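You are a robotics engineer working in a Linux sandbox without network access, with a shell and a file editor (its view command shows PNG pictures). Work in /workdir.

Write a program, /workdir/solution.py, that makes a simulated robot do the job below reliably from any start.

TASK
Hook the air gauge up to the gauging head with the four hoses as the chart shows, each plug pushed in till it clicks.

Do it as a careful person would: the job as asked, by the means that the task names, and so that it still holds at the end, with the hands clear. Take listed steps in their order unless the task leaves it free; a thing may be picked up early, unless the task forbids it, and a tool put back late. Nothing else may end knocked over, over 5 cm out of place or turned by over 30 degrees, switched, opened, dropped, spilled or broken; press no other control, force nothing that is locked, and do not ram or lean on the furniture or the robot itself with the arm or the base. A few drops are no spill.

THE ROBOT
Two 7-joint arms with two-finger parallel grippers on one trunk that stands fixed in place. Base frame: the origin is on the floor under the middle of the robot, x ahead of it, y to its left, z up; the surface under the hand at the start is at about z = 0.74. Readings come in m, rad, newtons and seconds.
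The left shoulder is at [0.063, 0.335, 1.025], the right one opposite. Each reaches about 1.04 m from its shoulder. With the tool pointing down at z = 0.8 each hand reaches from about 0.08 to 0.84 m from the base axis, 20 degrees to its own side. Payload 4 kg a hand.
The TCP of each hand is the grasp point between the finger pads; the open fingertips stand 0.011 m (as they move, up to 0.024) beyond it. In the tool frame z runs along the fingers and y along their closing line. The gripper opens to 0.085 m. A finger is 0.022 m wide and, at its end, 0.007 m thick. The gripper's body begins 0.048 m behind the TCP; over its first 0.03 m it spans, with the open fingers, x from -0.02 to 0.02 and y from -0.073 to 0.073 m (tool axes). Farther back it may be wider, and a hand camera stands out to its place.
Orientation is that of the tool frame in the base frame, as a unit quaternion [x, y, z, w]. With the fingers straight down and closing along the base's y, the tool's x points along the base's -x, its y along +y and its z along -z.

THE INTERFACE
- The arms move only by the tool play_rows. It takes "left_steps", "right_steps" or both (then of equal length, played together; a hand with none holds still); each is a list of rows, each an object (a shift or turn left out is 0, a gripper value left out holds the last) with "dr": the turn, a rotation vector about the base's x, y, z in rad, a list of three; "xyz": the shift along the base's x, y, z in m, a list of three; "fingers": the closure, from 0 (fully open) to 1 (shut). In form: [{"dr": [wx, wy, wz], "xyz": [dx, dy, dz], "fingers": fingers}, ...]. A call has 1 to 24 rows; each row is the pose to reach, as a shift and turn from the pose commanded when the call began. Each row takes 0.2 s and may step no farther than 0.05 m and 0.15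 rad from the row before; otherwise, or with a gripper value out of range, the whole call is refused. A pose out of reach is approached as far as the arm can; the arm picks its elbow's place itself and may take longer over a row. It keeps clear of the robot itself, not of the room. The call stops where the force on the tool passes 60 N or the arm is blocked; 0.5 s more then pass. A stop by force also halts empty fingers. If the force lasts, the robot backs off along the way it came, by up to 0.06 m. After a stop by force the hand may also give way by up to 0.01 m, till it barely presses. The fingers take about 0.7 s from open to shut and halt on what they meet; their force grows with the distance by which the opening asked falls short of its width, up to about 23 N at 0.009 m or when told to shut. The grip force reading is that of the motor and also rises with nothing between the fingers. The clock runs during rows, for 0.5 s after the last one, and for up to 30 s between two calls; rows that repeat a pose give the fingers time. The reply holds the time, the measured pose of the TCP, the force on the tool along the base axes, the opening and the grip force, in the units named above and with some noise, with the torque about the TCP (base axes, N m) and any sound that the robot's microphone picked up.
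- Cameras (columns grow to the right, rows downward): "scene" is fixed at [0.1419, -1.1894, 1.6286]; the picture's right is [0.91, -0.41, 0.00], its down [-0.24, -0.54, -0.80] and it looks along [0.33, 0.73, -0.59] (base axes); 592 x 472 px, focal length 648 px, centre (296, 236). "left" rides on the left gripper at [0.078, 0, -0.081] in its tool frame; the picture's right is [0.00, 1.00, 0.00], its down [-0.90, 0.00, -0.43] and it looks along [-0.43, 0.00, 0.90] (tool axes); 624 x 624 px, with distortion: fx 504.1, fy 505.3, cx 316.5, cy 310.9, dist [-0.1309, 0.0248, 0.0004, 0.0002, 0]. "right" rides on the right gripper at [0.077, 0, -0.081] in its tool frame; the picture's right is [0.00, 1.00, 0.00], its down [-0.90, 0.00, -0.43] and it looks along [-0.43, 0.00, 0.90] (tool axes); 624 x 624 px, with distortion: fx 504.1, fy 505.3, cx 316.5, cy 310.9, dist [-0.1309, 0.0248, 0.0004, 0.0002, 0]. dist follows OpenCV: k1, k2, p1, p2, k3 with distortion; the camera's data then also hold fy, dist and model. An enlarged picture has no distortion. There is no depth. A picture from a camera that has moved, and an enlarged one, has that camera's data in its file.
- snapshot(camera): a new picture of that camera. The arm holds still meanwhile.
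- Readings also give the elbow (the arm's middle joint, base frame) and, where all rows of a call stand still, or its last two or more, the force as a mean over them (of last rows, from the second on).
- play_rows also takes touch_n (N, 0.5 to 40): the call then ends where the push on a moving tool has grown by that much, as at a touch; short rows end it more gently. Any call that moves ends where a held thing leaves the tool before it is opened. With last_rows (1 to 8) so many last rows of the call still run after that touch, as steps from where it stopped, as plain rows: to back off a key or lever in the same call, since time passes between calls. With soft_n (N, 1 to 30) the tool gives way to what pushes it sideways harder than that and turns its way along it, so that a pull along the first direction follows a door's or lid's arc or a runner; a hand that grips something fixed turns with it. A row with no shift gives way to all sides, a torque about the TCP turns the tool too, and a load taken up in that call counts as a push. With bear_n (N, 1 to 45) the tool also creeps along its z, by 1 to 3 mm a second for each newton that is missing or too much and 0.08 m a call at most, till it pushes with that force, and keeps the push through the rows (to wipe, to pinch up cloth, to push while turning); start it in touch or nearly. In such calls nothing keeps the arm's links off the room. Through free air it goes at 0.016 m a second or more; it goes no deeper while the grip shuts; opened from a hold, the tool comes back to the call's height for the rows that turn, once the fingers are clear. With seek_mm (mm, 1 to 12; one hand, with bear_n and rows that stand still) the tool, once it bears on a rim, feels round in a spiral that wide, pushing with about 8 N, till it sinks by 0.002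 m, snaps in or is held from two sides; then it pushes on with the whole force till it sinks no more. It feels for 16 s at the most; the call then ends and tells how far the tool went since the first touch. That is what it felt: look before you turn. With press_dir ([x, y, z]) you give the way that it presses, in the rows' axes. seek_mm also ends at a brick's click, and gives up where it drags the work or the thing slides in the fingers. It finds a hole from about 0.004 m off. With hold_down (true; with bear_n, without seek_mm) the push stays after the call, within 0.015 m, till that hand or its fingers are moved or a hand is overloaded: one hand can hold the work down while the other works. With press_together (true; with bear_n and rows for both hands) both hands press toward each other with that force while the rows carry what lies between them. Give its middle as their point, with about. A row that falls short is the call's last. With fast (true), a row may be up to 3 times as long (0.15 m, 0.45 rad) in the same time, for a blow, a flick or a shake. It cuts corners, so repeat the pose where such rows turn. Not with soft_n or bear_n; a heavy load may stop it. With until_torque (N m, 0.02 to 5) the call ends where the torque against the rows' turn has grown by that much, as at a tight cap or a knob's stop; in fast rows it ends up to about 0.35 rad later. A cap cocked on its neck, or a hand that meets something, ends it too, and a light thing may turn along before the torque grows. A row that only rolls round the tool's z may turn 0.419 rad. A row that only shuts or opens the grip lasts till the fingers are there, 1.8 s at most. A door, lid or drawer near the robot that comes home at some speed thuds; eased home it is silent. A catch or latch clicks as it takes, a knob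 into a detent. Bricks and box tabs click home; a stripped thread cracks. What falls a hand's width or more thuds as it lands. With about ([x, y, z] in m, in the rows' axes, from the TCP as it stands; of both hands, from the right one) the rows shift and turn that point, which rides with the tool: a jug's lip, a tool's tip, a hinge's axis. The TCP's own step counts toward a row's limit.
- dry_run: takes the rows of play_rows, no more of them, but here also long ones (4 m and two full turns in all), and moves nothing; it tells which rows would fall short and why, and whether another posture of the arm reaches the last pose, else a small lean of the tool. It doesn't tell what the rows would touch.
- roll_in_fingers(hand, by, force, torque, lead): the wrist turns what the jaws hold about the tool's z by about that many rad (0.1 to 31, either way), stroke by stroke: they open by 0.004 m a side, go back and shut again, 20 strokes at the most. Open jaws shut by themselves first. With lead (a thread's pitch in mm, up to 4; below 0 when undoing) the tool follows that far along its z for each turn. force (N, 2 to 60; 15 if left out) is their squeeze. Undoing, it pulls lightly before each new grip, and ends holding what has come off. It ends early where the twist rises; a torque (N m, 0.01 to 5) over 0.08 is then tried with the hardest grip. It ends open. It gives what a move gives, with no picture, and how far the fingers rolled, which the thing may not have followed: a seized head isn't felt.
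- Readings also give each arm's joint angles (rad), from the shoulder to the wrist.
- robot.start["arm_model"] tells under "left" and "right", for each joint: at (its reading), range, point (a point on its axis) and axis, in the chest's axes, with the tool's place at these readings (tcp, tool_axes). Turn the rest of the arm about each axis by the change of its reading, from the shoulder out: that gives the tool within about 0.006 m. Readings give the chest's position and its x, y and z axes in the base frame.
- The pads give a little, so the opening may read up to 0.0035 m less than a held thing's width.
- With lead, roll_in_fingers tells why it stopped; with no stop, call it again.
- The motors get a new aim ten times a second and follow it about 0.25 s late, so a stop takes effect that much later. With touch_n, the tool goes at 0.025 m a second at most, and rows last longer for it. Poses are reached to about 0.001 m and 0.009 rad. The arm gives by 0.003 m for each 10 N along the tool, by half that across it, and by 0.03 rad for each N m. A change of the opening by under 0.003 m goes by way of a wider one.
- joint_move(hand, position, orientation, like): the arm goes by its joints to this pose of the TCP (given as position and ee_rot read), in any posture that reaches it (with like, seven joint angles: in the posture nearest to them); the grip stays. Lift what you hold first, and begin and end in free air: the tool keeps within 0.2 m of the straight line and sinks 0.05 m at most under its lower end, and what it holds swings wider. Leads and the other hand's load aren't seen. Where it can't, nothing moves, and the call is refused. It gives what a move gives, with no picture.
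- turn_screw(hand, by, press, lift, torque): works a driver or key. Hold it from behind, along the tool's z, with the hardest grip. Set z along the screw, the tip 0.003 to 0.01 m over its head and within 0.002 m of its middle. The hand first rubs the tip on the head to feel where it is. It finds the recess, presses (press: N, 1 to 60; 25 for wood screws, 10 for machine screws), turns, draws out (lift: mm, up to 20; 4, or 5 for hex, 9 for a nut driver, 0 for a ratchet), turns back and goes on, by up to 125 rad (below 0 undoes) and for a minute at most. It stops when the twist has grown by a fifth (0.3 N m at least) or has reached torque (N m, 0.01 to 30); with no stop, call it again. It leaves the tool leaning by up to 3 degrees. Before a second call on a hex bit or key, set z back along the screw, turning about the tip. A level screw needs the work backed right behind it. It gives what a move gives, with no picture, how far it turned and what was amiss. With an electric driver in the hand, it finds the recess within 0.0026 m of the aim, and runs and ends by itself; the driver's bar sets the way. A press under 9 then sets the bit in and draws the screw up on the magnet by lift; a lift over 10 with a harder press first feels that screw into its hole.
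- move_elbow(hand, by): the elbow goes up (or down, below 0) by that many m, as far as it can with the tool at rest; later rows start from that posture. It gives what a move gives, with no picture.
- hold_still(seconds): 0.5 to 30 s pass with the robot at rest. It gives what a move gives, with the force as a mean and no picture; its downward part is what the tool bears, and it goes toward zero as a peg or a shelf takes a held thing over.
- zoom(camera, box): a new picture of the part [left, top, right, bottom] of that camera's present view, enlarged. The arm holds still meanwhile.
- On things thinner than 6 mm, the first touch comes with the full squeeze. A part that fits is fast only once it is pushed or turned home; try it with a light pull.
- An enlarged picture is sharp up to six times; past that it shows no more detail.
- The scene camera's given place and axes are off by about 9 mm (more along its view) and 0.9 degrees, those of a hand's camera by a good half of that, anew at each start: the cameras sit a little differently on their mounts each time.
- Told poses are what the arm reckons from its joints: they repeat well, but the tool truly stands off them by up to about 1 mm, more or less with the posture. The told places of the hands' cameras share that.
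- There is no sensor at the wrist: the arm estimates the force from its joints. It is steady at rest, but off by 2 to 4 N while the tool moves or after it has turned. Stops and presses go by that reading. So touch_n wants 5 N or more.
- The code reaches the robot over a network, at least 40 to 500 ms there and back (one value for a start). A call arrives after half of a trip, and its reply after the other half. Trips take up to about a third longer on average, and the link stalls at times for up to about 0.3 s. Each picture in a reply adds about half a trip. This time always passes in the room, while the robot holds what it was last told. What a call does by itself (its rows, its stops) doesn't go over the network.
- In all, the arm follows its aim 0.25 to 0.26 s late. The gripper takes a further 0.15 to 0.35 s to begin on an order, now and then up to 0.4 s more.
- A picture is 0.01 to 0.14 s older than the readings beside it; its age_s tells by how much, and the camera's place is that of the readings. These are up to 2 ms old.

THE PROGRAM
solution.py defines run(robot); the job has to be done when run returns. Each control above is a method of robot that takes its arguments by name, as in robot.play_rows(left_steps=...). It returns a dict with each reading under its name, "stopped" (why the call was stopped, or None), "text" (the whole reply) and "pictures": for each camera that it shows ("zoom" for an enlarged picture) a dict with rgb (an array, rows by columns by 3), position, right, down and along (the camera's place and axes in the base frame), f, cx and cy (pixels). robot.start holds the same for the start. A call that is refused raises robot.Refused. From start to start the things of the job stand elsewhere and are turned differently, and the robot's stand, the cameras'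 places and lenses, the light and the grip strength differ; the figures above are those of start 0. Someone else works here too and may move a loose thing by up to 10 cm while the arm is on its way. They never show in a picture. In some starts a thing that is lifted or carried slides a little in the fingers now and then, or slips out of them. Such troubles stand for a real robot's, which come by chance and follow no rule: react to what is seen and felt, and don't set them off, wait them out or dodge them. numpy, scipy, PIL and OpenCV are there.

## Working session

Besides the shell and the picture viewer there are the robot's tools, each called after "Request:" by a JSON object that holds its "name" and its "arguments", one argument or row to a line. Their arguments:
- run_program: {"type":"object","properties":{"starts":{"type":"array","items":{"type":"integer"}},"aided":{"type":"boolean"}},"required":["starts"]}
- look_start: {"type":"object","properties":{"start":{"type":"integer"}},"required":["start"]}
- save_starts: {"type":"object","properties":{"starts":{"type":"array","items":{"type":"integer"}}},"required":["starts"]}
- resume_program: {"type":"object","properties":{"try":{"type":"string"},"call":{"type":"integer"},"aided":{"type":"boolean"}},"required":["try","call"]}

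Start 0 reads:
t: 0.0
left_position: [0.3617, 0.1043, 1.1542]
left_ee_rot: [-0.001, 1.0, 0.0, 0.0]
left_ft_force: [0.0, 0.0, 0.0]
left_wrist_torque: [0.0, 0.0, 0.0]
left_opening: 0.0851
left_grip_force: 0.0
left_joint angles: [0.564, 0.155, -0.093, 1.344, 0.014, 1.644, 2.485]
left_elbow: [0.117, 0.3, 1.441]
right_position: [0.4551, -0.2979, 1.0607]
right_ee_rot: [0.001, 1.0, 0.0, 0.0]
right_ft_force: [0.0, 0.0, 0.0]
right_wrist_torque: [0.0, 0.0, 0.0]
right_opening: 0.0851
right_grip_force: 0.0
right_joint angles: [-0.782, 0.559, -1.415, 1.541, 0.552, 1.513, 2.498]
right_elbow: [0.2071, -0.4909, 1.3851]
chest position: [-0.0001, 0.0, 1.0247]
chest axes: [[1.0, 0.0004, 0.0], [-0.0004, 1.0, 0.0], [0.0, 0.0, 1.0]]
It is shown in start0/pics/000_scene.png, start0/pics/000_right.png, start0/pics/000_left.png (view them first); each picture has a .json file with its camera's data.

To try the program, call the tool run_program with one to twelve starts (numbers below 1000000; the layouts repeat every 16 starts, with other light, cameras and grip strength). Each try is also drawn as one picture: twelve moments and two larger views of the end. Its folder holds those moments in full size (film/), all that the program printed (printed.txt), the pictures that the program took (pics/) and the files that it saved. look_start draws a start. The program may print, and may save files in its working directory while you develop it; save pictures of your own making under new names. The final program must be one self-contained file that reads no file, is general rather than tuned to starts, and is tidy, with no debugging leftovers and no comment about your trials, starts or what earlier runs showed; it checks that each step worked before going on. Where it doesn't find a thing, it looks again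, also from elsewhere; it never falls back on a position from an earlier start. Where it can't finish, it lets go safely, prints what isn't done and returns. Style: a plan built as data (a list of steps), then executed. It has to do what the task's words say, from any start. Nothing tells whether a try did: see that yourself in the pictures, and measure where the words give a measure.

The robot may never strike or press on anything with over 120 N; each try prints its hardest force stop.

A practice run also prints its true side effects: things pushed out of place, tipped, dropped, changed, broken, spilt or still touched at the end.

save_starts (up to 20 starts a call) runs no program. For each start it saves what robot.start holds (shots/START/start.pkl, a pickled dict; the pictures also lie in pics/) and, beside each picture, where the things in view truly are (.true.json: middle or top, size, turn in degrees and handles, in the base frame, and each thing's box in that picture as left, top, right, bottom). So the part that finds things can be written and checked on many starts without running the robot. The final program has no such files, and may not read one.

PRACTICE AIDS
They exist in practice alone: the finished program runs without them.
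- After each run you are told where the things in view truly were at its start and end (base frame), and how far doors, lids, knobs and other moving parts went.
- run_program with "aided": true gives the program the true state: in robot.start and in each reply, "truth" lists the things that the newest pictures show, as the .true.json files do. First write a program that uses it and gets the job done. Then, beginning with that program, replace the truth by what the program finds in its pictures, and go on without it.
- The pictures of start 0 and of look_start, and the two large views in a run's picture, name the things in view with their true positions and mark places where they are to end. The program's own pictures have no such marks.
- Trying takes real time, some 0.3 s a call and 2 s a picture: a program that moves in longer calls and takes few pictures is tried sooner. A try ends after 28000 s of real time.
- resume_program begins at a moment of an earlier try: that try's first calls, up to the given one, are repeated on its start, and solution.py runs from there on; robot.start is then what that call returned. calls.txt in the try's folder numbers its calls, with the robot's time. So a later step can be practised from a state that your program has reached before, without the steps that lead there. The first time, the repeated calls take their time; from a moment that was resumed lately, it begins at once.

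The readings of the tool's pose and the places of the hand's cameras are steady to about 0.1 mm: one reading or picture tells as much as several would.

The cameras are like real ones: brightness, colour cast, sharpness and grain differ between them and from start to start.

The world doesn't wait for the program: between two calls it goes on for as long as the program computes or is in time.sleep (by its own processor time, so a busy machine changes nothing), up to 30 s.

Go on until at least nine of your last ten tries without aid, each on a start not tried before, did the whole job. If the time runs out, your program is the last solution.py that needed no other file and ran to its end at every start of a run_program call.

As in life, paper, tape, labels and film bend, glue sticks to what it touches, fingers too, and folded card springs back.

```bash
cd /workdir; ls -laR . | head -50; cat start0/pics/*.json; nproc; free -g; python3 -c "import cv2, numpy, scipy; print(cv2.__version__, numpy.__version__, scipy.__version__)"
```

```text
.:
total 16
drwxr-xr-x  4 agent agent 4096 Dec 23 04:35 .
drwxr-xr-x 22 root  root  4096 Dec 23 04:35 ..
drwxr-xr-x  2 agent agent 4096 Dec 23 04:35 pics
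drwxr-xr-x  3 agent agent 4096 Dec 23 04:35 start0

./pics:
total 8
drwxr-xr-x 2 agent agent 4096 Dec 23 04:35 .
drwxr-xr-x 4 agent agent 4096 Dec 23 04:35 ..

./start0:
total 12
drwxr-xr-x 3 agent agent 4096 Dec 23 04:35 .
drwxr-xr-x 4 agent agent 4096 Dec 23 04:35 ..
drwxr-xr-x 2 agent agent 4096 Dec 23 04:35 pics

./start0/pics:
total 1292
drwxr-xr-x 2 agent agent   4096 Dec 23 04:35 .
drwxr-xr-x 3 agent agent   4096 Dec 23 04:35 ..
-rw-r--r-- 1 agent agent    274 Jan  1  1970 000_left.json
-rw-r--r-- 1 agent agent 421113 Jan  1  1970 000_left.png
-rw-r--r-- 1 agent agent    275 Jan  1  1970 000_right.json
-rw-r--r-- 1 agent agent 461092 Jan  1  1970 000_right.png
-rw-r--r-- 1 agent agent    198 Jan  1  1970 000_scene.json
-rw-r--r-- 1 agent agent 416666 Jan  1  1970 000_scene.png
{"position": [0.2832, 0.1043, 1.235], "right": [-0.0015, 1.0, -0.0011], "down": [0.9029, 0.0018, 0.4298], "along": [0.4298, -0.0004, -0.9029], "f": 504.1, "cx": 316.5, "cy": 310.9, "fy": 505.3, "dist": [-0.1309, 0.0248, 0.0004, 0.0002, 0], "model": "radial", "age_s": 0.111}{"position": [0.379, -0.2978, 1.1422], "right": [0.0026, 1.0, -0.0004], "down": [0.9025, -0.0022, 0.4307], "along": [0.4307, -0.0016, -0.9025], "f": 504.1, "cx": 316.5, "cy": 310.9, "fy": 505.3, "dist": [-0.1309, 0.0248, 0.0004, 0.0002, 0], "model": "radial", "age_s": 0.103}{"position": [0.1419, -1.1894, 1.6286], "right": [0.914, -0.4057, 0.0], "down": [-0.2413, -0.5438, -0.8038], "along": [0.3261, 0.7347, -0.5949], "f": 648.4, "cx": 296.0, "cy": 236.0, "age_s": 0.095}2
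               total        used        free      shared  buff/cache   available
Mem:               3           0           3           0           0           3
Swap:              0           0           0
4.12.0 2.3.5 1.16.1
```

View /workdir/start0/pics/000_scene.png

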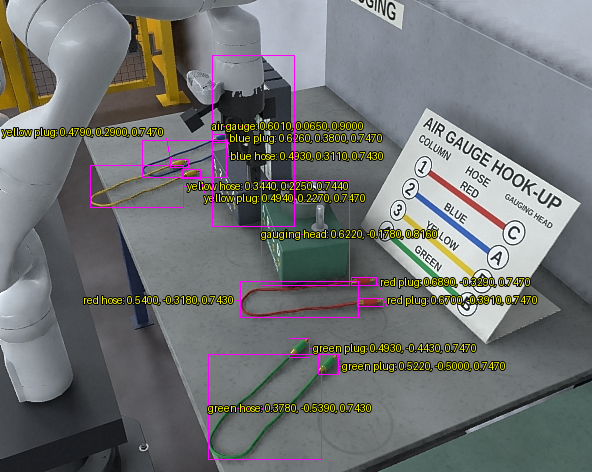

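View /workdir/start0/pics/000_right.png

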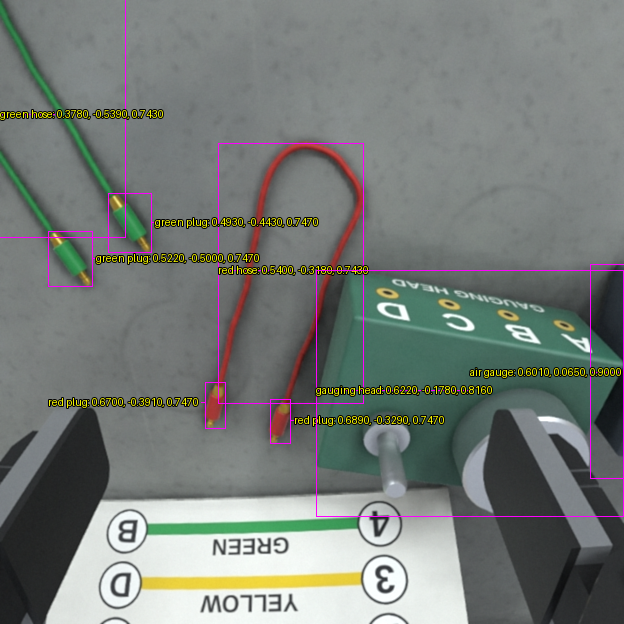

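View /workdir/start0/pics/000_left.png

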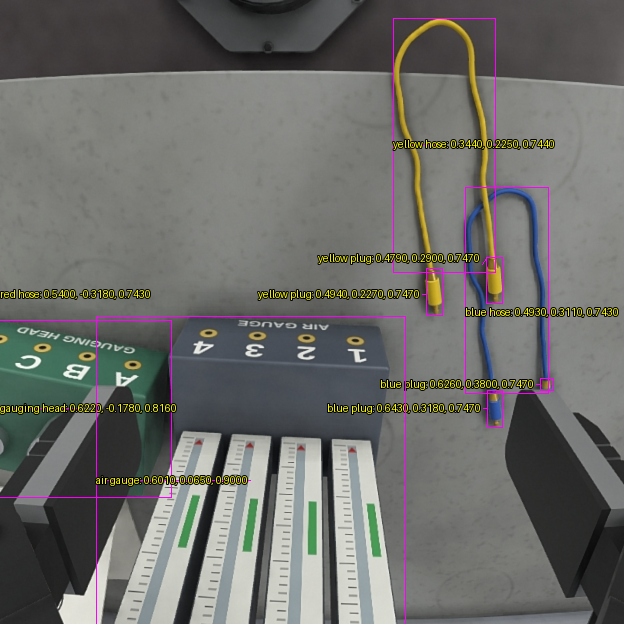

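Request:
{"name": "save_starts", "arguments": {
  "starts": [0,1,2,3,4,5,6,7,8,9,10,11,12,13,14,15]
}}

```text
shots/0: start.pkl, pics/000_scene.true.json, pics/000_right.true.json, pics/000_left.true.json
shots/1: start.pkl, pics/000_scene.true.json, pics/000_right.true.json, pics/000_left.true.json
shots/2: start.pkl, pics/000_scene.true.json, pics/000_right.true.json, pics/000_left.true.json
shots/3: start.pkl, pics/000_scene.true.json, pics/000_right.true.json, pics/000_left.true.json
shots/4: start.pkl, pics/000_scene.true.json, pics/000_right.true.json, pics/000_left.true.json
shots/5: start.pkl, pics/000_scene.true.json, pics/000_right.true.json, pics/000_left.true.json
shots/6: start.pkl, pics/000_scene.true.json, pics/000_right.true.json, pics/000_left.true.json
shots/7: start.pkl, pics/000_scene.true.json, pics/000_right.true.json, pics/000_left.true.json
shots/8: start.pkl, pics/000_scene.true.json, pics/000_right.true.json, pics/000_left.true.json
shots/9: start.pkl, pics/000_scene.true.json, pics/000_right.true.json, pics/000_left.true.json
shots/10: start.pkl, pics/000_scene.true.json, pics/000_right.true.json, pics/000_left.true.json
shots/11: start.pkl, pics/000_scene.true.json, pics/000_right.true.json, pics/000_left.true.json
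shots/12: start.pkl, pics/000_scene.true.json, pics/000_right.true.json, pics/000_left.true.json
shots/13: start.pkl, pics/000_scene.true.json, pics/000_right.true.json, pics/000_left.true.json
shots/14: start.pkl, pics/000_scene.true.json, pics/000_right.true.json, pics/000_left.true.json
shots/15: start.pkl, pics/000_scene.true.json, pics/000_right.true.json, pics/000_left.true.json
```

```bash
cd /workdir; ls -R shots/0; cat shots/0/pics/000_scene.true.json; echo; python3 -c "
import pickle
d=pickle.load(open('shots/0/start.pkl','rb'))
for k,v in d.items():
    if k=='pictures':
        for c,p in v.items(): print(c,{kk:(vv if kk!='rgb' else vv.shape) for kk,vv in p.items()})
    else: print(k,':',v)
"
```

```text
shots/0:
pics
start.pkl

shots/0/pics:
000_left.json
000_left.png
000_left.true.json
000_right.json
000_right.png
000_right.true.json
000_scene.json
000_scene.png
000_scene.true.json
{"time_s": 0.0, "things": [{"name": "red hose", "centre": [0.54, -0.318, 0.743], "corners": [[0.435, -0.311, 0.742], [0.648, -0.384, 0.747], [0.666, -0.323, 0.747], [0.466, -0.261, 0.742]], "top_z": 0.747, "box": [240, 281, 358, 317]}, {"name": "red plug", "centre": [0.689, -0.329, 0.747], "size": [0.014, 0.014, 0.051], "yaw": -107.0, "tilt": 90, "foot_top_z": [0.74, 0.754], "box": [351, 277, 376, 285]}, {"name": "red plug", "centre": [0.67, -0.391, 0.747], "size": [0.014, 0.014, 0.051], "yaw": -107.0, "tilt": 90, "foot_top_z": [0.74, 0.754], "box": [357, 298, 383, 306]}, {"name": "blue hose", "centre": [0.493, 0.311, 0.743], "corners": [[0.39, 0.313, 0.742], [0.408, 0.261, 0.742], [0.62, 0.312, 0.747], [0.603, 0.374, 0.747]], "top_z": 0.747, "box": [142, 140, 226, 177]}, {"name": "blue plug", "centre": [0.626, 0.38, 0.747], "size": [0.014, 0.014, 0.051], "yaw": -75.0, "tilt":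 90, "foot_top_z": [0.74, 0.754], "box": [212, 134, 225, 142]}, {"name": "blue plug", "centre": [0.643, 0.318, 0.747], "size": [0.014, 0.014, 0.051], "yaw": -75.0, "tilt": 90, "foot_top_z": [0.74, 0.754]}, {"name": "yellow hose", "centre": [0.344, 0.225, 0.744], "corners": [[0.239, 0.225, 0.74], [0.257, 0.18, 0.742], [0.471, 0.222, 0.747], [0.457, 0.285, 0.748]], "top_z": 0.748, "box": [90, 165, 183, 207]}, {"name": "yellow plug", "centre": [0.479, 0.29, 0.747], "size": [0.014, 0.014, 0.051], "yaw": -76.0, "tilt": 88, "foot_top_z": [0.739, 0.756], "box": [170, 159, 188, 167]}, {"name": "yellow plug", "centre": [0.494, 0.227, 0.747], "size": [0.014, 0.014, 0.051], "yaw": -77.0, "tilt": 90, "foot_top_z": [0.74, 0.754], "box": [182, 169, 200, 178]}, {"name": "green hose", "centre": [0.378, -0.539, 0.743], "corners": [[0.277, -0.571, 0.742], [0.304, -0.609, 0.742], [0.501, -0.511, 0.747], [0.472, -0.454, 0.747]], "top_z": 0.747, "box": [208, 354, 321, 459]}, {"name": "green plug", "centre": [0.493, -0.443, 0.747], "size": [0.014, 0.014, 0.051], "yaw": -63.0, "tilt": 90, "foot_top_z": [0.74, 0.754], "box": [289, 338, 309, 357]}, {"name": "green plug", "centre": [0.522, -0.5, 0.747], "size": [0.014, 0.014, 0.051], "yaw": -63.0, "tilt": 90, "foot_top_z": [0.74, 0.754], "box": [318, 354, 338, 374]}, {"name": "gauging head", "centre": [0.622, -0.178, 0.816], "size": [0.21, 0.14, 0.153], "yaw": -101.0, "tilt": 0, "foot_top_z": [0.74, 0.893], "box": [261, 180, 349, 285]}, {"name": "air gauge", "centre": [0.601, 0.065, 0.9], "size": [0.21, 0.14, 0.32], "yaw": -93.0, "tilt": 0, "foot_top_z": [0.74, 1.06], "box": [212, 55, 294, 226]}]}
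stopped : None
text : t: 0.0
left_position: [0.3617, 0.1043, 1.1542]
left_ee_rot: [-0.001, 1.0, 0.0, 0.0]
left_ft_force: [0.0, 0.0, 0.0]
left_wrist_torque: [0.0, 0.0, 0.0]
left_opening: 0.0851
left_grip_force: 0.0
left_joint angles: [0.564, 0.155, -0.093, 1.344, 0.014, 1.644, 2.485]
left_elbow: [0.117, 0.3, 1.441]
right_position: [0.4551, -0.2979, 1.0607]
right_ee_rot: [0.001, 1.0, 0.0, 0.0]
right_ft_force: [0.0, 0.0, 0.0]
right_wrist_torque: [0.0, 0.0, 0.0]
right_opening: 0.0851
right_grip_force: 0.0
right_joint angles: [-0.782, 0.559, -1.415, 1.541, 0.552, 1.513, 2.498]
right_elbow: [0.2071, -0.4909, 1.3851]
chest position: [-0.0001, 0.0, 1.0247]
chest axes: [[1.0, 0.0004, 0.0], [-0.0004, 1.0, 0.0], [0.0, 0.0, 1.0]]
t : 0.0
left_position : [0.3617, 0.1043, 1.1542]
left_ee_rot : [-0.001, 1.0, 0.0, 0.0]
left_ft_force : [0.0, 0.0, 0.0]
left_wrist_torque : [0.0, 0.0, 0.0]
left_opening : 0.0851
left_grip_force : 0.0
left_joint angles : [0.564, 0.155, -0.093, 1.344, 0.014, 1.644, 2.485]
left_elbow : [0.117, 0.3, 1.441]
right_position : [0.4551, -0.2979, 1.0607]
right_ee_rot : [0.001, 1.0, 0.0, 0.0]
right_ft_force : [0.0, 0.0, 0.0]
right_wrist_torque : [0.0, 0.0, 0.0]
right_opening : 0.0851
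right_grip_force : 0.0
right_joint angles : [-0.782, 0.559, -1.415, 1.541, 0.552, 1.513, 2.498]
right_elbow : [0.2071, -0.4909, 1.3851]
chest position : [-0.0001, 0.0, 1.0247]
chest axes : [[1.0, 0.0004, 0.0], [-0.0004, 1.0, 0.0], [0.0, 0.0, 1.0]]
scene {'position': array([ 0.1419, -1.1894,  1.6286]), 'right': array([ 0.914 , -0.4057,  0.    ]), 'down': array([-0.2413, -0.5438, -0.8038]), 'along': array([ 0.3261,  0.7347, -0.5949]), 'f': 648.4, 'cx': 296.0, 'cy': 236.0, 'age_s': 0.095, 'rgb': (472, 592, 3)}
right {'position': array([ 0.379 , -0.2978,  1.1422]), 'right': array([ 2.6e-03,  1.0e+00, -4.0e-04]), 'down': array([ 0.9025, -0.0022,  0.4307]), 'along': array([ 0.4307, -0.0016, -0.9025]), 'f': 504.1, 'cx': 316.5, 'cy': 310.9, 'fy': 505.3, 'dist': array([-0.1309,  0.0248,  0.0004,  0.0002,  0.    ]), 'model': 'radial', 'age_s': 0.103, 'rgb': (624, 624, 3)}
left {'position': array([0.2832, 0.1043, 1.235 ]), 'right': array([-0.0015,  1.    , -0.0011]), 'down': array([0.9029, 0.0018, 0.4298]), 'along': array([ 4.298e-01, -4.000e-04, -9.029e-01]), 'f': 504.1, 'cx': 316.5, 'cy': 310.9, 'fy': 505.3, 'dist': array([-0.1309,  0.0248,  0.0004,  0.0002,  0.    ]), 'model': 'radial', 'age_s': 0.111, 'rgb': (624, 624, 3)}
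arm_model : {'left': {'at': [0.56444, 0.15481, -0.09215, 1.34408, 0.01414, 1.64393, 2.48587], 'range': [[-3.05433, 3.05433], [-2.19911, 2.19911], [-3.05433, 3.05433], [0.03491, 2.53073], [-3.05433, 3.05433], [-2.04204, 2.04204], [-3.05433, 3.05433]], 'point': [[0.06, 0.33, -0.1284], [0.0629, 0.3345, 0.0], [0.0937, 0.3226, 0.2079], [0.1172, 0.3002, 0.4158], [0.2782, 0.1686, 0.431], [0.362, 0.1041, 0.4387], [0.3618, 0.104, 0.2713]], 'axis': [[0.0, 0.0, -1.0], [0.535, 0.8448, 0.0], [0.1302, -0.0825, 0.988], [0.6095, 0.7926, -0.0142], [0.7913, -0.6072, 0.0726], [0.6088, 0.7933, -0.0002], [-0.0005, 0.0002, -1.0]], 'slides': [False, False, False, False, False, False, False], 'tcp': [0.3617, 0.104, 0.1292], 'tool_axes': [[-1.0, -0.0013, 0.0005], [-0.0013, 1.0, 0.0002], [-0.0005, 0.0002, -1.0]]}, 'right': {'at': [-0.78173, 0.55833, -1.41581, 1.54165, 0.55152, 1.51285, 2.49687], 'range': [[-3.05433, 3.05433], [-2.19911, 2.19911], [-3.05433, 3.05433], [0.03491, 2.53073], [-3.05433, 3.05433], [-2.04204, 2.04204], [-3.05433, 3.05433]], 'point': [[0.06, -0.33, -0.1284], [0.0562, -0.3338, 0.0], [0.1308, -0.4169, 0.1784], [0.2069, -0.4909, 0.3602], [0.3704, -0.3619, 0.3516], [0.455, -0.2984, 0.3456], [0.455, -0.2981, 0.1781]], 'axis': [[0.0, 0.0, 1.0], [0.7045, 0.7097, 0.0], [-0.3761, 0.3733, -0.8481], [-0.4859, 0.6999, 0.5235], [-0.7996, -0.5978, 0.057], [-0.5988, 0.8009, 0.0004], [-0.0005, -0.0009, 1.0]], 'slides': [False, False, False, False, False, False, False], 'tcp': [0.455, -0.298, 0.0361], 'tool_axes': [[-1.0, 0.0027, -0.0005], [0.0027, 1.0, 0.0009], [0.0005, 0.0009, -1.0]]}}
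```

```bash
cd /workdir; mkdir -p dev; cat > dev/mont.py <<'E'
import pickle, numpy as np, cv2, sys
def load(s): return pickle.load(open(f'/workdir/shots/{s}/start.pkl','rb'))
for cam in ['scene','left','right']:
  for g in range(0,16,4):
    ims=[]
    for s in range(g,g+4):
        im=load(s)['pictures'][cam]['rgb'][:,:,::-1].copy()
        cv2.putText(im,str(s),(5,25),0,1,(0,0,255),2)
        ims.append(im)
    cv2.imwrite(f'/workdir/dev/m_{cam}_{g}.png',np.vstack([np.hstack(ims[:2]),np.hstack(ims[2:])]))
E
python3 dev/mont.py; python3 - <<'E'
import json,pickle
for s in range(16):
    d=pickle.load(open(f'/workdir/shots/{s}/start.pkl','rb'))
    print('==',s,d['left_position'],d['right_position'],d['chest position'],d['pictures']['scene']['position'],d['pictures']['scene']['along'],d['pictures']['scene']['f'], d['pictures']['scene']['rgb'].shape)
    seen={}
    for c in ['scene','left','right']:
        for t in json.load(open(f'/workdir/shots/{s}/pics/000_{c}.true.json'))['things']:
            seen[(t['name'],tuple(t['centre']))]=t
    for k in sorted(seen):
        t=seen[k]
        if 'hose' in k[0]: continue
        print('   ',k,t.get('yaw'),t.get('size'),t.get('foot_top_z'))
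E
```

```text
== 0 [0.3617, 0.1043, 1.1542] [0.4551, -0.2979, 1.0607] [-0.0001, 0.0, 1.0247] [ 0.1419 -1.1894  1.6286] [ 0.3261  0.7347 -0.5949] 648.4 (472, 592, 3)
    ('air gauge', (0.601, 0.065, 0.9)) -93.0 [0.21, 0.14, 0.32] [0.74, 1.06]
    ('blue plug', (0.626, 0.38, 0.747)) -75.0 [0.014, 0.014, 0.051] [0.74, 0.754]
    ('blue plug', (0.643, 0.318, 0.747)) -75.0 [0.014, 0.014, 0.051] [0.74, 0.754]
    ('gauging head', (0.622, -0.178, 0.816)) -101.0 [0.21, 0.14, 0.153] [0.74, 0.893]
    ('green plug', (0.493, -0.443, 0.747)) -63.0 [0.014, 0.014, 0.051] [0.74, 0.754]
    ('green plug', (0.522, -0.5, 0.747)) -63.0 [0.014, 0.014, 0.051] [0.74, 0.754]
    ('red plug', (0.67, -0.391, 0.747)) -107.0 [0.014, 0.014, 0.051] [0.74, 0.754]
    ('red plug', (0.689, -0.329, 0.747)) -107.0 [0.014, 0.014, 0.051] [0.74, 0.754]
    ('yellow plug', (0.479, 0.29, 0.747)) -76.0 [0.014, 0.014, 0.051] [0.739, 0.756]
    ('yellow plug', (0.494, 0.227, 0.747)) -77.0 [0.014, 0.014, 0.051] [0.74, 0.754]
== 1 [0.4495, 0.0972, 1.1116] [0.3808, -0.2578, 1.1556] [-0.0001, -0.0001, 1.0248] [-0.4202 -0.7436  2.308 ] [ 0.4712  0.3576 -0.8063] 648.4 (472, 592, 3)
    ('air gauge', (0.558, 0.07, 0.9)) -85.0 [0.21, 0.14, 0.32] [0.74, 1.06]
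    ('blue plug', (0.65, 0.298, 0.747)) -96.0 [0.014, 0.014, 0.051] [0.74, 0.754]
    ('blue plug', (0.656, 0.362, 0.747)) -96.0 [0.014, 0.014, 0.051] [0.74, 0.754]
    ('gauging head', (0.58, -0.174, 0.816)) -88.0 [0.21, 0.14, 0.153] [0.74, 0.893]
    ('green plug', (0.549, -0.396, 0.747)) -88.0 [0.014, 0.014, 0.051] [0.74, 0.754]
    ('green plug', (0.551, -0.46, 0.747)) -88.0 [0.014, 0.014, 0.051] [0.74, 0.754]
    ('red plug', (0.428, -0.266, 0.747)) -116.0 [0.014, 0.014, 0.051] [0.74, 0.754]
    ('red plug', (0.456, -0.208, 0.747)) -116.0 [0.014, 0.014, 0.051] [0.74, 0.754]
    ('yellow plug', (0.491, 0.208, 0.747)) -94.0 [0.014, 0.014, 0.051] [0.74, 0.754]
    ('yellow plug', (0.496, 0.271, 0.747)) -94.0 [0.014, 0.014, 0.051] [0.74, 0.754]
== 2 [0.4443, 0.1189, 1.0932] [0.4185, -0.1886, 1.1458] [-0.0, -0.0, 1.0248] [ 0.0032 -0.765   1.4876] [ 0.5293  0.6047 -0.5951] 444.5 (472, 592, 3)
    ('air gauge', (0.732, 0.106, 0.9)) -87.0 [0.21, 0.14, 0.32] [0.74, 1.06]
    ('blue plug', (0.523, 0.469, 0.747)) -78.0 [0.014, 0.014, 0.051] [0.74, 0.754]
    ('blue plug', (0.537, 0.406, 0.747)) -77.0 [0.014, 0.014, 0.051] [0.74, 0.755]
    ('green plug', (0.568, -0.456, 0.747)) -96.0 [0.014, 0.014, 0.051] [0.74, 0.754]
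    ('green plug', (0.575, -0.392, 0.747)) -96.0 [0.014, 0.014, 0.051] [0.74, 0.754]
    ('red plug', (0.533, -0.171, 0.747)) -65.0 [0.014, 0.014, 0.051] [0.74, 0.754]
    ('red plug', (0.56, -0.229, 0.747)) -65.0 [0.014, 0.014, 0.051] [0.74, 0.754]
    ('yellow plug', (0.721, 0.294, 0.747)) -115.0 [0.014, 0.014, 0.051] [0.74, 0.754]
    ('yellow plug', (0.748, 0.352, 0.747)) -115.0 [0.014, 0.014, 0.051] [0.74, 0.754]
== 3 [0.4943, 0.2254, 1.0553] [0.3949, -0.2364, 1.141] [0.0002, 0.0, 1.0249] [-0.0325  0.8184  1.1031] [ 0.6599 -0.7148 -0.2315] 635.9 (472, 592, 3)
    ('air gauge', (0.682, 0.124, 0.9)) -99.0 [0.21, 0.14, 0.32] [0.74, 1.06]
    ('blue plug', (0.737, 0.381, 0.747)) -114.0 [0.014, 0.014, 0.051] [0.74, 0.754]
    ('blue plug', (0.763, 0.44, 0.747)) -114.0 [0.014, 0.014, 0.051] [0.74, 0.754]
    ('green plug', (0.605, -0.385, 0.747)) -88.0 [0.014, 0.014, 0.051] [0.74, 0.754]
    ('green plug', (0.606, -0.449, 0.747)) -88.0 [0.014, 0.014, 0.051] [0.74, 0.754]
    ('red plug', (0.705, -0.379, 0.747)) -116.0 [0.014, 0.014, 0.051] [0.74, 0.754]
    ('red plug', (0.733, -0.322, 0.747)) -116.0 [0.014, 0.014, 0.051] [0.74, 0.754]
    ('yellow plug', (0.636, 0.331, 0.747)) -84.0 [0.014, 0.014, 0.051] [0.74, 0.754]
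    ('yellow plug', (0.644, 0.268, 0.747)) -84.0 [0.014, 0.014, 0.051] [0.74, 0.754]
== 4 [0.4183, 0.1911, 1.1554] [0.4169, -0.1943, 1.0998] [0.0001, -0.0001, 1.0249] [-0.023   0.7766  1.2734] [ 0.5966 -0.6752 -0.4338] 647.1 (472, 592, 3)
    ('air gauge', (0.66, 0.126, 0.9)) -97.0 [0.21, 0.14, 0.32] [0.74, 1.06]
    ('blue plug', (0.717, 0.421, 0.747)) -86.0 [0.014, 0.014, 0.051] [0.74, 0.754]
    ('blue plug', (0.721, 0.357, 0.747)) -86.0 [0.014, 0.014, 0.051] [0.74, 0.754]
    ('gauging head', (0.626, -0.122, 0.816)) -97.0 [0.21, 0.14, 0.153] [0.74, 0.893]
    ('green plug', (0.502, -0.365, 0.747)) -104.0 [0.014, 0.014, 0.051] [0.74, 0.754]
    ('green plug', (0.517, -0.303, 0.747)) -104.0 [0.014, 0.014, 0.051] [0.74, 0.754]
    ('red plug', (0.445, -0.251, 0.747)) -112.0 [0.014, 0.014, 0.051] [0.74, 0.754]
    ('red plug', (0.469, -0.191, 0.747)) -112.0 [0.014, 0.014, 0.051] [0.739, 0.755]
    ('yellow plug', (0.464, 0.22, 0.747)) -122.0 [0.014, 0.014, 0.051] [0.74, 0.754]
    ('yellow plug', (0.498, 0.275, 0.747)) -122.0 [0.014, 0.014, 0.051] [0.74, 0.754]
== 5 [0.4169, 0.1941, 1.0826] [0.4241, -0.1779, 1.075] [0.0001, -0.0001, 1.0249] [0.0824 0.9474 1.1092] [ 0.4161 -0.8725 -0.256 ] 648.4 (472, 592, 3)
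    ('air gauge', (0.598, 0.173, 0.9)) -87.0 [0.21, 0.14, 0.32] [0.74, 1.06]
    ('blue plug', (0.598, 0.451, 0.747)) -85.0 [0.014, 0.014, 0.051] [0.739, 0.755]
    ('blue plug', (0.607, 0.389, 0.747)) -81.0 [0.014, 0.014, 0.051] [0.739, 0.755]
    ('gauging head', (0.571, -0.07, 0.816)) -94.0 [0.21, 0.14, 0.153] [0.74, 0.893]
    ('green plug', (0.546, -0.387, 0.747)) 63.0 [0.014, 0.014, 0.051] [0.74, 0.754]
    ('green plug', (0.548, -0.336, 0.748)) 93.0 [0.014, 0.014, 0.051] [0.739, 0.757]
    ('red plug', (0.462, -0.223, 0.747)) -60.0 [0.014, 0.014, 0.051] [0.74, 0.754]
    ('red plug', (0.492, -0.275, 0.747)) -60.0 [0.014, 0.014, 0.051] [0.74, 0.754]
    ('yellow plug', (0.504, 0.334, 0.747)) -99.0 [0.014, 0.014, 0.051] [0.74, 0.754]
    ('yellow plug', (0.511, 0.385, 0.747)) -96.0 [0.014, 0.014, 0.051] [0.739, 0.755]
== 6 [0.3931, 0.238, 1.1238] [0.4384, -0.1387, 1.0719] [-0.0, -0.0001, 1.0247] [0.2304 0.8206 1.6197] [ 0.2246 -0.6468 -0.7288] 499.7 (472, 592, 3)
    ('air gauge', (0.575, 0.208, 0.9)) -86.0 [0.21, 0.14, 0.32] [0.74, 1.06]
    ('blue plug', (0.632, 0.559, 0.747)) -86.0 [0.014, 0.014, 0.051] [0.74, 0.754]
    ('blue plug', (0.637, 0.495, 0.747)) -86.0 [0.014, 0.014, 0.051] [0.74, 0.754]
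    ('gauging head', (0.653, -0.026, 0.816)) -88.0 [0.21, 0.14, 0.153] [0.74, 0.893]
    ('green plug', (0.487, -0.265, 0.747)) -93.0 [0.014, 0.014, 0.051] [0.74, 0.754]
    ('green plug', (0.49, -0.201, 0.747)) -93.0 [0.014, 0.014, 0.051] [0.74, 0.754]
    ('red plug', (0.663, -0.198, 0.747)) -66.0 [0.014, 0.014, 0.051] [0.74, 0.754]
    ('red plug', (0.689, -0.257, 0.747)) -66.0 [0.014, 0.014, 0.051] [0.74, 0.754]
    ('yellow plug', (0.638, 0.434, 0.747)) -72.0 [0.014, 0.014, 0.051] [0.74, 0.754]
    ('yellow plug', (0.658, 0.373, 0.747)) -72.0 [0.014, 0.014, 0.051] [0.74, 0.754]
== 7 [0.421, 0.185, 1.1415] [0.4085, -0.2112, 1.1025] [0.0, -0.0001, 1.0248] [ 0.1442 -0.7238  1.4893] [ 0.4313  0.6178 -0.6575] 479.8 (472, 592, 3)
    ('air gauge', (0.649, 0.12, 0.9)) -84.0 [0.21, 0.14, 0.32] [0.74, 1.06]
    ('blue plug', (0.564, 0.386, 0.747)) -114.0 [0.014, 0.014, 0.051] [0.74, 0.754]
    ('blue plug', (0.59, 0.444, 0.747)) -115.0 [0.014, 0.014, 0.051] [0.74, 0.754]
    ('gauging head', (0.708, -0.115, 0.816)) -86.0 [0.21, 0.14, 0.153] [0.74, 0.893]
    ('green plug', (0.644, -0.395, 0.747)) -68.0 [0.014, 0.014, 0.051] [0.74, 0.754]
    ('green plug', (0.668, -0.454, 0.747)) -68.0 [0.014, 0.014, 0.051] [0.74, 0.754]
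    ('red plug', (0.667, -0.262, 0.747)) -86.0 [0.014, 0.014, 0.051] [0.74, 0.754]
    ('red plug', (0.671, -0.326, 0.747)) -86.0 [0.014, 0.014, 0.051] [0.74, 0.754]
    ('yellow plug', (0.791, 0.314, 0.747)) -125.0 [0.014, 0.014, 0.051] [0.74, 0.754]
    ('yellow plug', (0.827, 0.366, 0.747)) -125.0 [0.014, 0.014, 0.051] [0.74, 0.754]
== 8 [0.3974, 0.2313, 1.1262] [0.4468, -0.1094, 1.133] [0.0, 0.0001, 1.0248] [ 0.2477 -0.8337  1.4719] [ 0.2912  0.75   -0.5939] 528.9 (472, 592, 3)
    ('air gauge', (0.606, 0.169, 0.9)) -84.0 [0.21, 0.14, 0.32] [0.74, 1.06]
    ('blue plug', (0.456, 0.441, 0.747)) -108.0 [0.014, 0.014, 0.051] [0.74, 0.754]
    ('blue plug', (0.475, 0.501, 0.747)) -108.0 [0.014, 0.014, 0.051] [0.74, 0.754]
    ('gauging head', (0.596, -0.072, 0.816)) -85.0 [0.21, 0.14, 0.153] [0.74, 0.893]
    ('green plug', (0.631, -0.413, 0.747)) -114.0 [0.014, 0.014, 0.051] [0.74, 0.754]
    ('green plug', (0.649, -0.374, 0.747)) -114.0 [0.014, 0.014, 0.051] [0.739, 0.755]
    ('red plug', (0.496, -0.212, 0.747)) -77.0 [0.014, 0.014, 0.051] [0.74, 0.754]
    ('red plug', (0.509, -0.277, 0.747)) -81.0 [0.014, 0.014, 0.051] [0.74, 0.755]
    ('yellow plug', (0.468, 0.335, 0.747)) -86.0 [0.014, 0.014, 0.051] [0.74, 0.754]
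    ('yellow plug', (0.472, 0.272, 0.747)) -86.0 [0.014, 0.014, 0.051] [0.74, 0.754]
== 9 [0.4226, 0.1801, 1.1318] [0.417, -0.1931, 1.1045] [0.0001, 0.0002, 1.0247] [ 0.1148 -1.5177  1.8334] [ 0.2252  0.8167 -0.5312] 648.4 (472, 592, 3)
    ('air gauge', (0.628, 0.169, 0.9)) -90.0 [0.21, 0.14, 0.32] [0.74, 1.06]
    ('blue plug', (0.613, 0.507, 0.747)) -64.0 [0.014, 0.014, 0.051] [0.74, 0.754]
    ('blue plug', (0.642, 0.449, 0.747)) -64.0 [0.014, 0.014, 0.051] [0.74, 0.754]
    ('gauging head', (0.589, -0.065, 0.816)) -94.0 [0.21, 0.14, 0.153] [0.74, 0.893]
    ('green plug', (0.609, -0.335, 0.747)) -109.0 [0.014, 0.014, 0.051] [0.74, 0.754]
    ('green plug', (0.629, -0.274, 0.747)) -109.0 [0.014, 0.014, 0.051] [0.74, 0.754]
    ('red plug', (0.43, -0.106, 0.747)) -70.0 [0.014, 0.014, 0.051] [0.74, 0.754]
    ('red plug', (0.452, -0.166, 0.747)) -70.0 [0.014, 0.014, 0.051] [0.74, 0.754]
    ('yellow plug', (0.45, 0.384, 0.747)) -77.0 [0.014, 0.014, 0.051] [0.74, 0.755]
    ('yellow plug', (0.466, 0.322, 0.747)) -77.0 [0.014, 0.014, 0.051] [0.74, 0.754]
== 10 [0.4406, 0.1335, 1.0612] [0.4498, -0.3049, 1.0583] [0.0, 0.0, 1.0249] [ 0.2609 -0.9183  1.6145] [ 0.285   0.6196 -0.7314] 539.3 (472, 592, 3)
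    ('air gauge', (0.577, 0.08, 0.9)) -82.0 [0.21, 0.14, 0.32] [0.74, 1.06]
    ('blue plug', (0.578, 0.406, 0.747)) -74.0 [0.014, 0.014, 0.051] [0.74, 0.754]
    ('blue plug', (0.596, 0.344, 0.747)) -74.0 [0.014, 0.014, 0.051] [0.74, 0.754]
    ('gauging head', (0.588, -0.171, 0.816)) -92.0 [0.21, 0.14, 0.153] [0.74, 0.893]
    ('green plug', (0.566, -0.472, 0.747)) -69.0 [0.014, 0.014, 0.051] [0.74, 0.754]
    ('green plug', (0.589, -0.531, 0.747)) -69.0 [0.014, 0.014, 0.051] [0.74, 0.754]
    ('red plug', (0.439, -0.243, 0.747)) -75.0 [0.014, 0.014, 0.051] [0.74, 0.754]
    ('red plug', (0.455, -0.304, 0.747)) -75.0 [0.014, 0.014, 0.051] [0.74, 0.754]
    ('yellow plug', (0.405, 0.277, 0.747)) -60.0 [0.014, 0.014, 0.051] [0.74, 0.754]
    ('yellow plug', (0.437, 0.221, 0.747)) -60.0 [0.014, 0.014, 0.051] [0.74, 0.754]
== 11 [0.4527, 0.0827, 1.1165] [0.4569, -0.2944, 1.0947] [0.0001, -0.0001, 1.0248] [ 0.3721 -0.1682  1.9722] [ 0.1019  0.0272 -0.9944] 502.9 (472, 592, 3)
    ('air gauge', (0.651, 0.062, 0.9)) -92.0 [0.21, 0.14, 0.32] [0.74, 1.06]
    ('blue plug', (0.721, 0.343, 0.747)) -112.0 [0.014, 0.014, 0.051] [0.74, 0.754]
    ('blue plug', (0.745, 0.402, 0.747)) -112.0 [0.014, 0.014, 0.051] [0.74, 0.754]
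    ('gauging head', (0.671, -0.167, 0.816)) -89.0 [0.21, 0.14, 0.153] [0.74, 0.893]
    ('green plug', (0.704, -0.471, 0.747)) -103.0 [0.014, 0.014, 0.051] [0.74, 0.754]
    ('green plug', (0.718, -0.408, 0.747)) -103.0 [0.014, 0.014, 0.051] [0.74, 0.754]
    ('red plug', (0.505, -0.257, 0.747)) -109.0 [0.014, 0.014, 0.051] [0.74, 0.754]
    ('red plug', (0.526, -0.197, 0.747)) -109.0 [0.014, 0.014, 0.051] [0.74, 0.754]
    ('yellow plug', (0.613, 0.279, 0.747)) -60.0 [0.014, 0.014, 0.051] [0.74, 0.754]
    ('yellow plug', (0.645, 0.224, 0.747)) -60.0 [0.014, 0.014, 0.051] [0.74, 0.754]
== 12 [0.4379, 0.1388, 1.075] [0.438, -0.3215, 1.1123] [-0.0002, -0.0001, 1.0248] [-0.0755 -1.9386  2.1208] [ 0.2734  0.7817 -0.5605] 648.4 (472, 592, 3)
    ('air gauge', (0.687, 0.079, 0.9)) -90.0 [0.21, 0.14, 0.32] [0.74, 1.06]
    ('blue plug', (0.677, 0.323, 0.747)) -96.0 [0.014, 0.014, 0.051] [0.74, 0.754]
    ('blue plug', (0.683, 0.386, 0.747)) -96.0 [0.014, 0.014, 0.051] [0.74, 0.754]
    ('gauging head', (0.675, -0.168, 0.816)) -89.0 [0.21, 0.14, 0.153] [0.74, 0.893]
    ('green plug', (0.647, -0.424, 0.747)) -67.0 [0.014, 0.014, 0.051] [0.74, 0.754]
    ('green plug', (0.672, -0.483, 0.747)) -67.0 [0.014, 0.014, 0.051] [0.74, 0.754]
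    ('red plug', (0.453, -0.208, 0.747)) -87.0 [0.014, 0.014, 0.051] [0.74, 0.754]
    ('red plug', (0.456, -0.272, 0.747)) -87.0 [0.014, 0.014, 0.051] [0.74, 0.754]
    ('yellow plug', (0.586, 0.249, 0.747)) -94.0 [0.014, 0.014, 0.051] [0.74, 0.754]
    ('yellow plug', (0.591, 0.313, 0.747)) -94.0 [0.014, 0.014, 0.051] [0.74, 0.754]
== 13 [0.4287, 0.1673, 1.1371] [0.4827, -0.2504, 1.0568] [0.0002, 0.0001, 1.0247] [ 0.1021 -0.7775  1.4865] [ 0.4194  0.6097 -0.6726] 450.4 (472, 592, 3)
    ('air gauge', (0.618, 0.118, 0.9)) -86.0 [0.21, 0.14, 0.32] [0.74, 1.06]
    ('blue plug', (0.665, 0.461, 0.747)) -70.0 [0.014, 0.014, 0.051] [0.74, 0.754]
    ('blue plug', (0.687, 0.401, 0.747)) -69.0 [0.014, 0.014, 0.051] [0.74, 0.754]
    ('gauging head', (0.595, -0.117, 0.816)) -89.0 [0.21, 0.14, 0.153] [0.74, 0.893]
    ('green plug', (0.585, -0.303, 0.747)) -61.0 [0.014, 0.014, 0.051] [0.74, 0.755]
    ('green plug', (0.627, -0.369, 0.747)) -64.0 [0.014, 0.014, 0.051] [0.74, 0.754]
    ('red plug', (0.67, -0.259, 0.747)) -81.0 [0.014, 0.014, 0.051] [0.74, 0.754]
    ('red plug', (0.679, -0.323, 0.747)) -75.0 [0.014, 0.014, 0.051] [0.74, 0.754]
    ('yellow plug', (0.603, 0.321, 0.747)) -101.0 [0.014, 0.014, 0.051] [0.74, 0.754]
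    ('yellow plug', (0.616, 0.385, 0.747)) -101.0 [0.014, 0.014, 0.051] [0.74, 0.754]
== 14 [0.4853, 0.2444, 1.0477] [0.4976, -0.22, 1.0628] [0.0001, -0.0001, 1.0249] [ 0.5958 -0.7984  1.573 ] [ 0.0329  0.7228 -0.6903] 501.7 (472, 592, 3)
    ('air gauge', (0.681, 0.166, 0.9)) -92.0 [0.21, 0.14, 0.32] [0.74, 1.06]
    ('blue plug', (0.777, 0.406, 0.747)) -114.0 [0.014, 0.014, 0.051] [0.74, 0.754]
    ('gauging head', (0.742, -0.065, 0.816)) -91.0 [0.21, 0.14, 0.153] [0.74, 0.893]
    ('green plug', (0.707, -0.264, 0.747)) -66.0 [0.014, 0.014, 0.051] [0.74, 0.754]
    ('green plug', (0.733, -0.322, 0.747)) -66.0 [0.014, 0.014, 0.051] [0.74, 0.754]
    ('red plug', (0.563, -0.268, 0.747)) -116.0 [0.014, 0.014, 0.051] [0.74, 0.754]
    ('red plug', (0.591, -0.21, 0.747)) -116.0 [0.014, 0.014, 0.051] [0.74, 0.754]
    ('yellow plug', (0.579, 0.333, 0.747)) -96.0 [0.014, 0.014, 0.051] [0.74, 0.754]
    ('yellow plug', (0.586, 0.397, 0.747)) -96.0 [0.014, 0.014, 0.051] [0.74, 0.754]
== 15 [0.3631, 0.0992, 1.1477] [0.4125, -0.2034, 1.0813] [0.0, 0.0001, 1.025] [ 0.1201 -0.9097  1.4576] [ 0.5412  0.6429 -0.5419] 548.7 (472, 592, 3)
    ('blue plug', (0.604, 0.367, 0.747)) -92.0 [0.014, 0.014, 0.051] [0.74, 0.754]
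    ('blue plug', (0.607, 0.431, 0.747)) -92.0 [0.014, 0.014, 0.051] [0.74, 0.754]
    ('gauging head', (0.724, -0.171, 0.816)) -89.0 [0.21, 0.14, 0.153] [0.74, 0.893]
    ('green plug', (0.727, -0.449, 0.747)) -113.0 [0.014, 0.014, 0.051] [0.74, 0.754]
    ('green plug', (0.752, -0.39, 0.747)) -113.0 [0.014, 0.014, 0.051] [0.74, 0.754]
    ('red plug', (0.574, -0.36, 0.747)) -96.0 [0.014, 0.014, 0.051] [0.739, 0.756]
    ('red plug', (0.584, -0.296, 0.747)) -98.0 [0.014, 0.014, 0.051] [0.74, 0.754]
    ('yellow plug', (0.71, 0.268, 0.747)) -112.0 [0.014, 0.014, 0.051] [0.739, 0.755]
    ('yellow plug', (0.734, 0.328, 0.747)) -112.0 [0.014, 0.014, 0.051] [0.739, 0.755]
```

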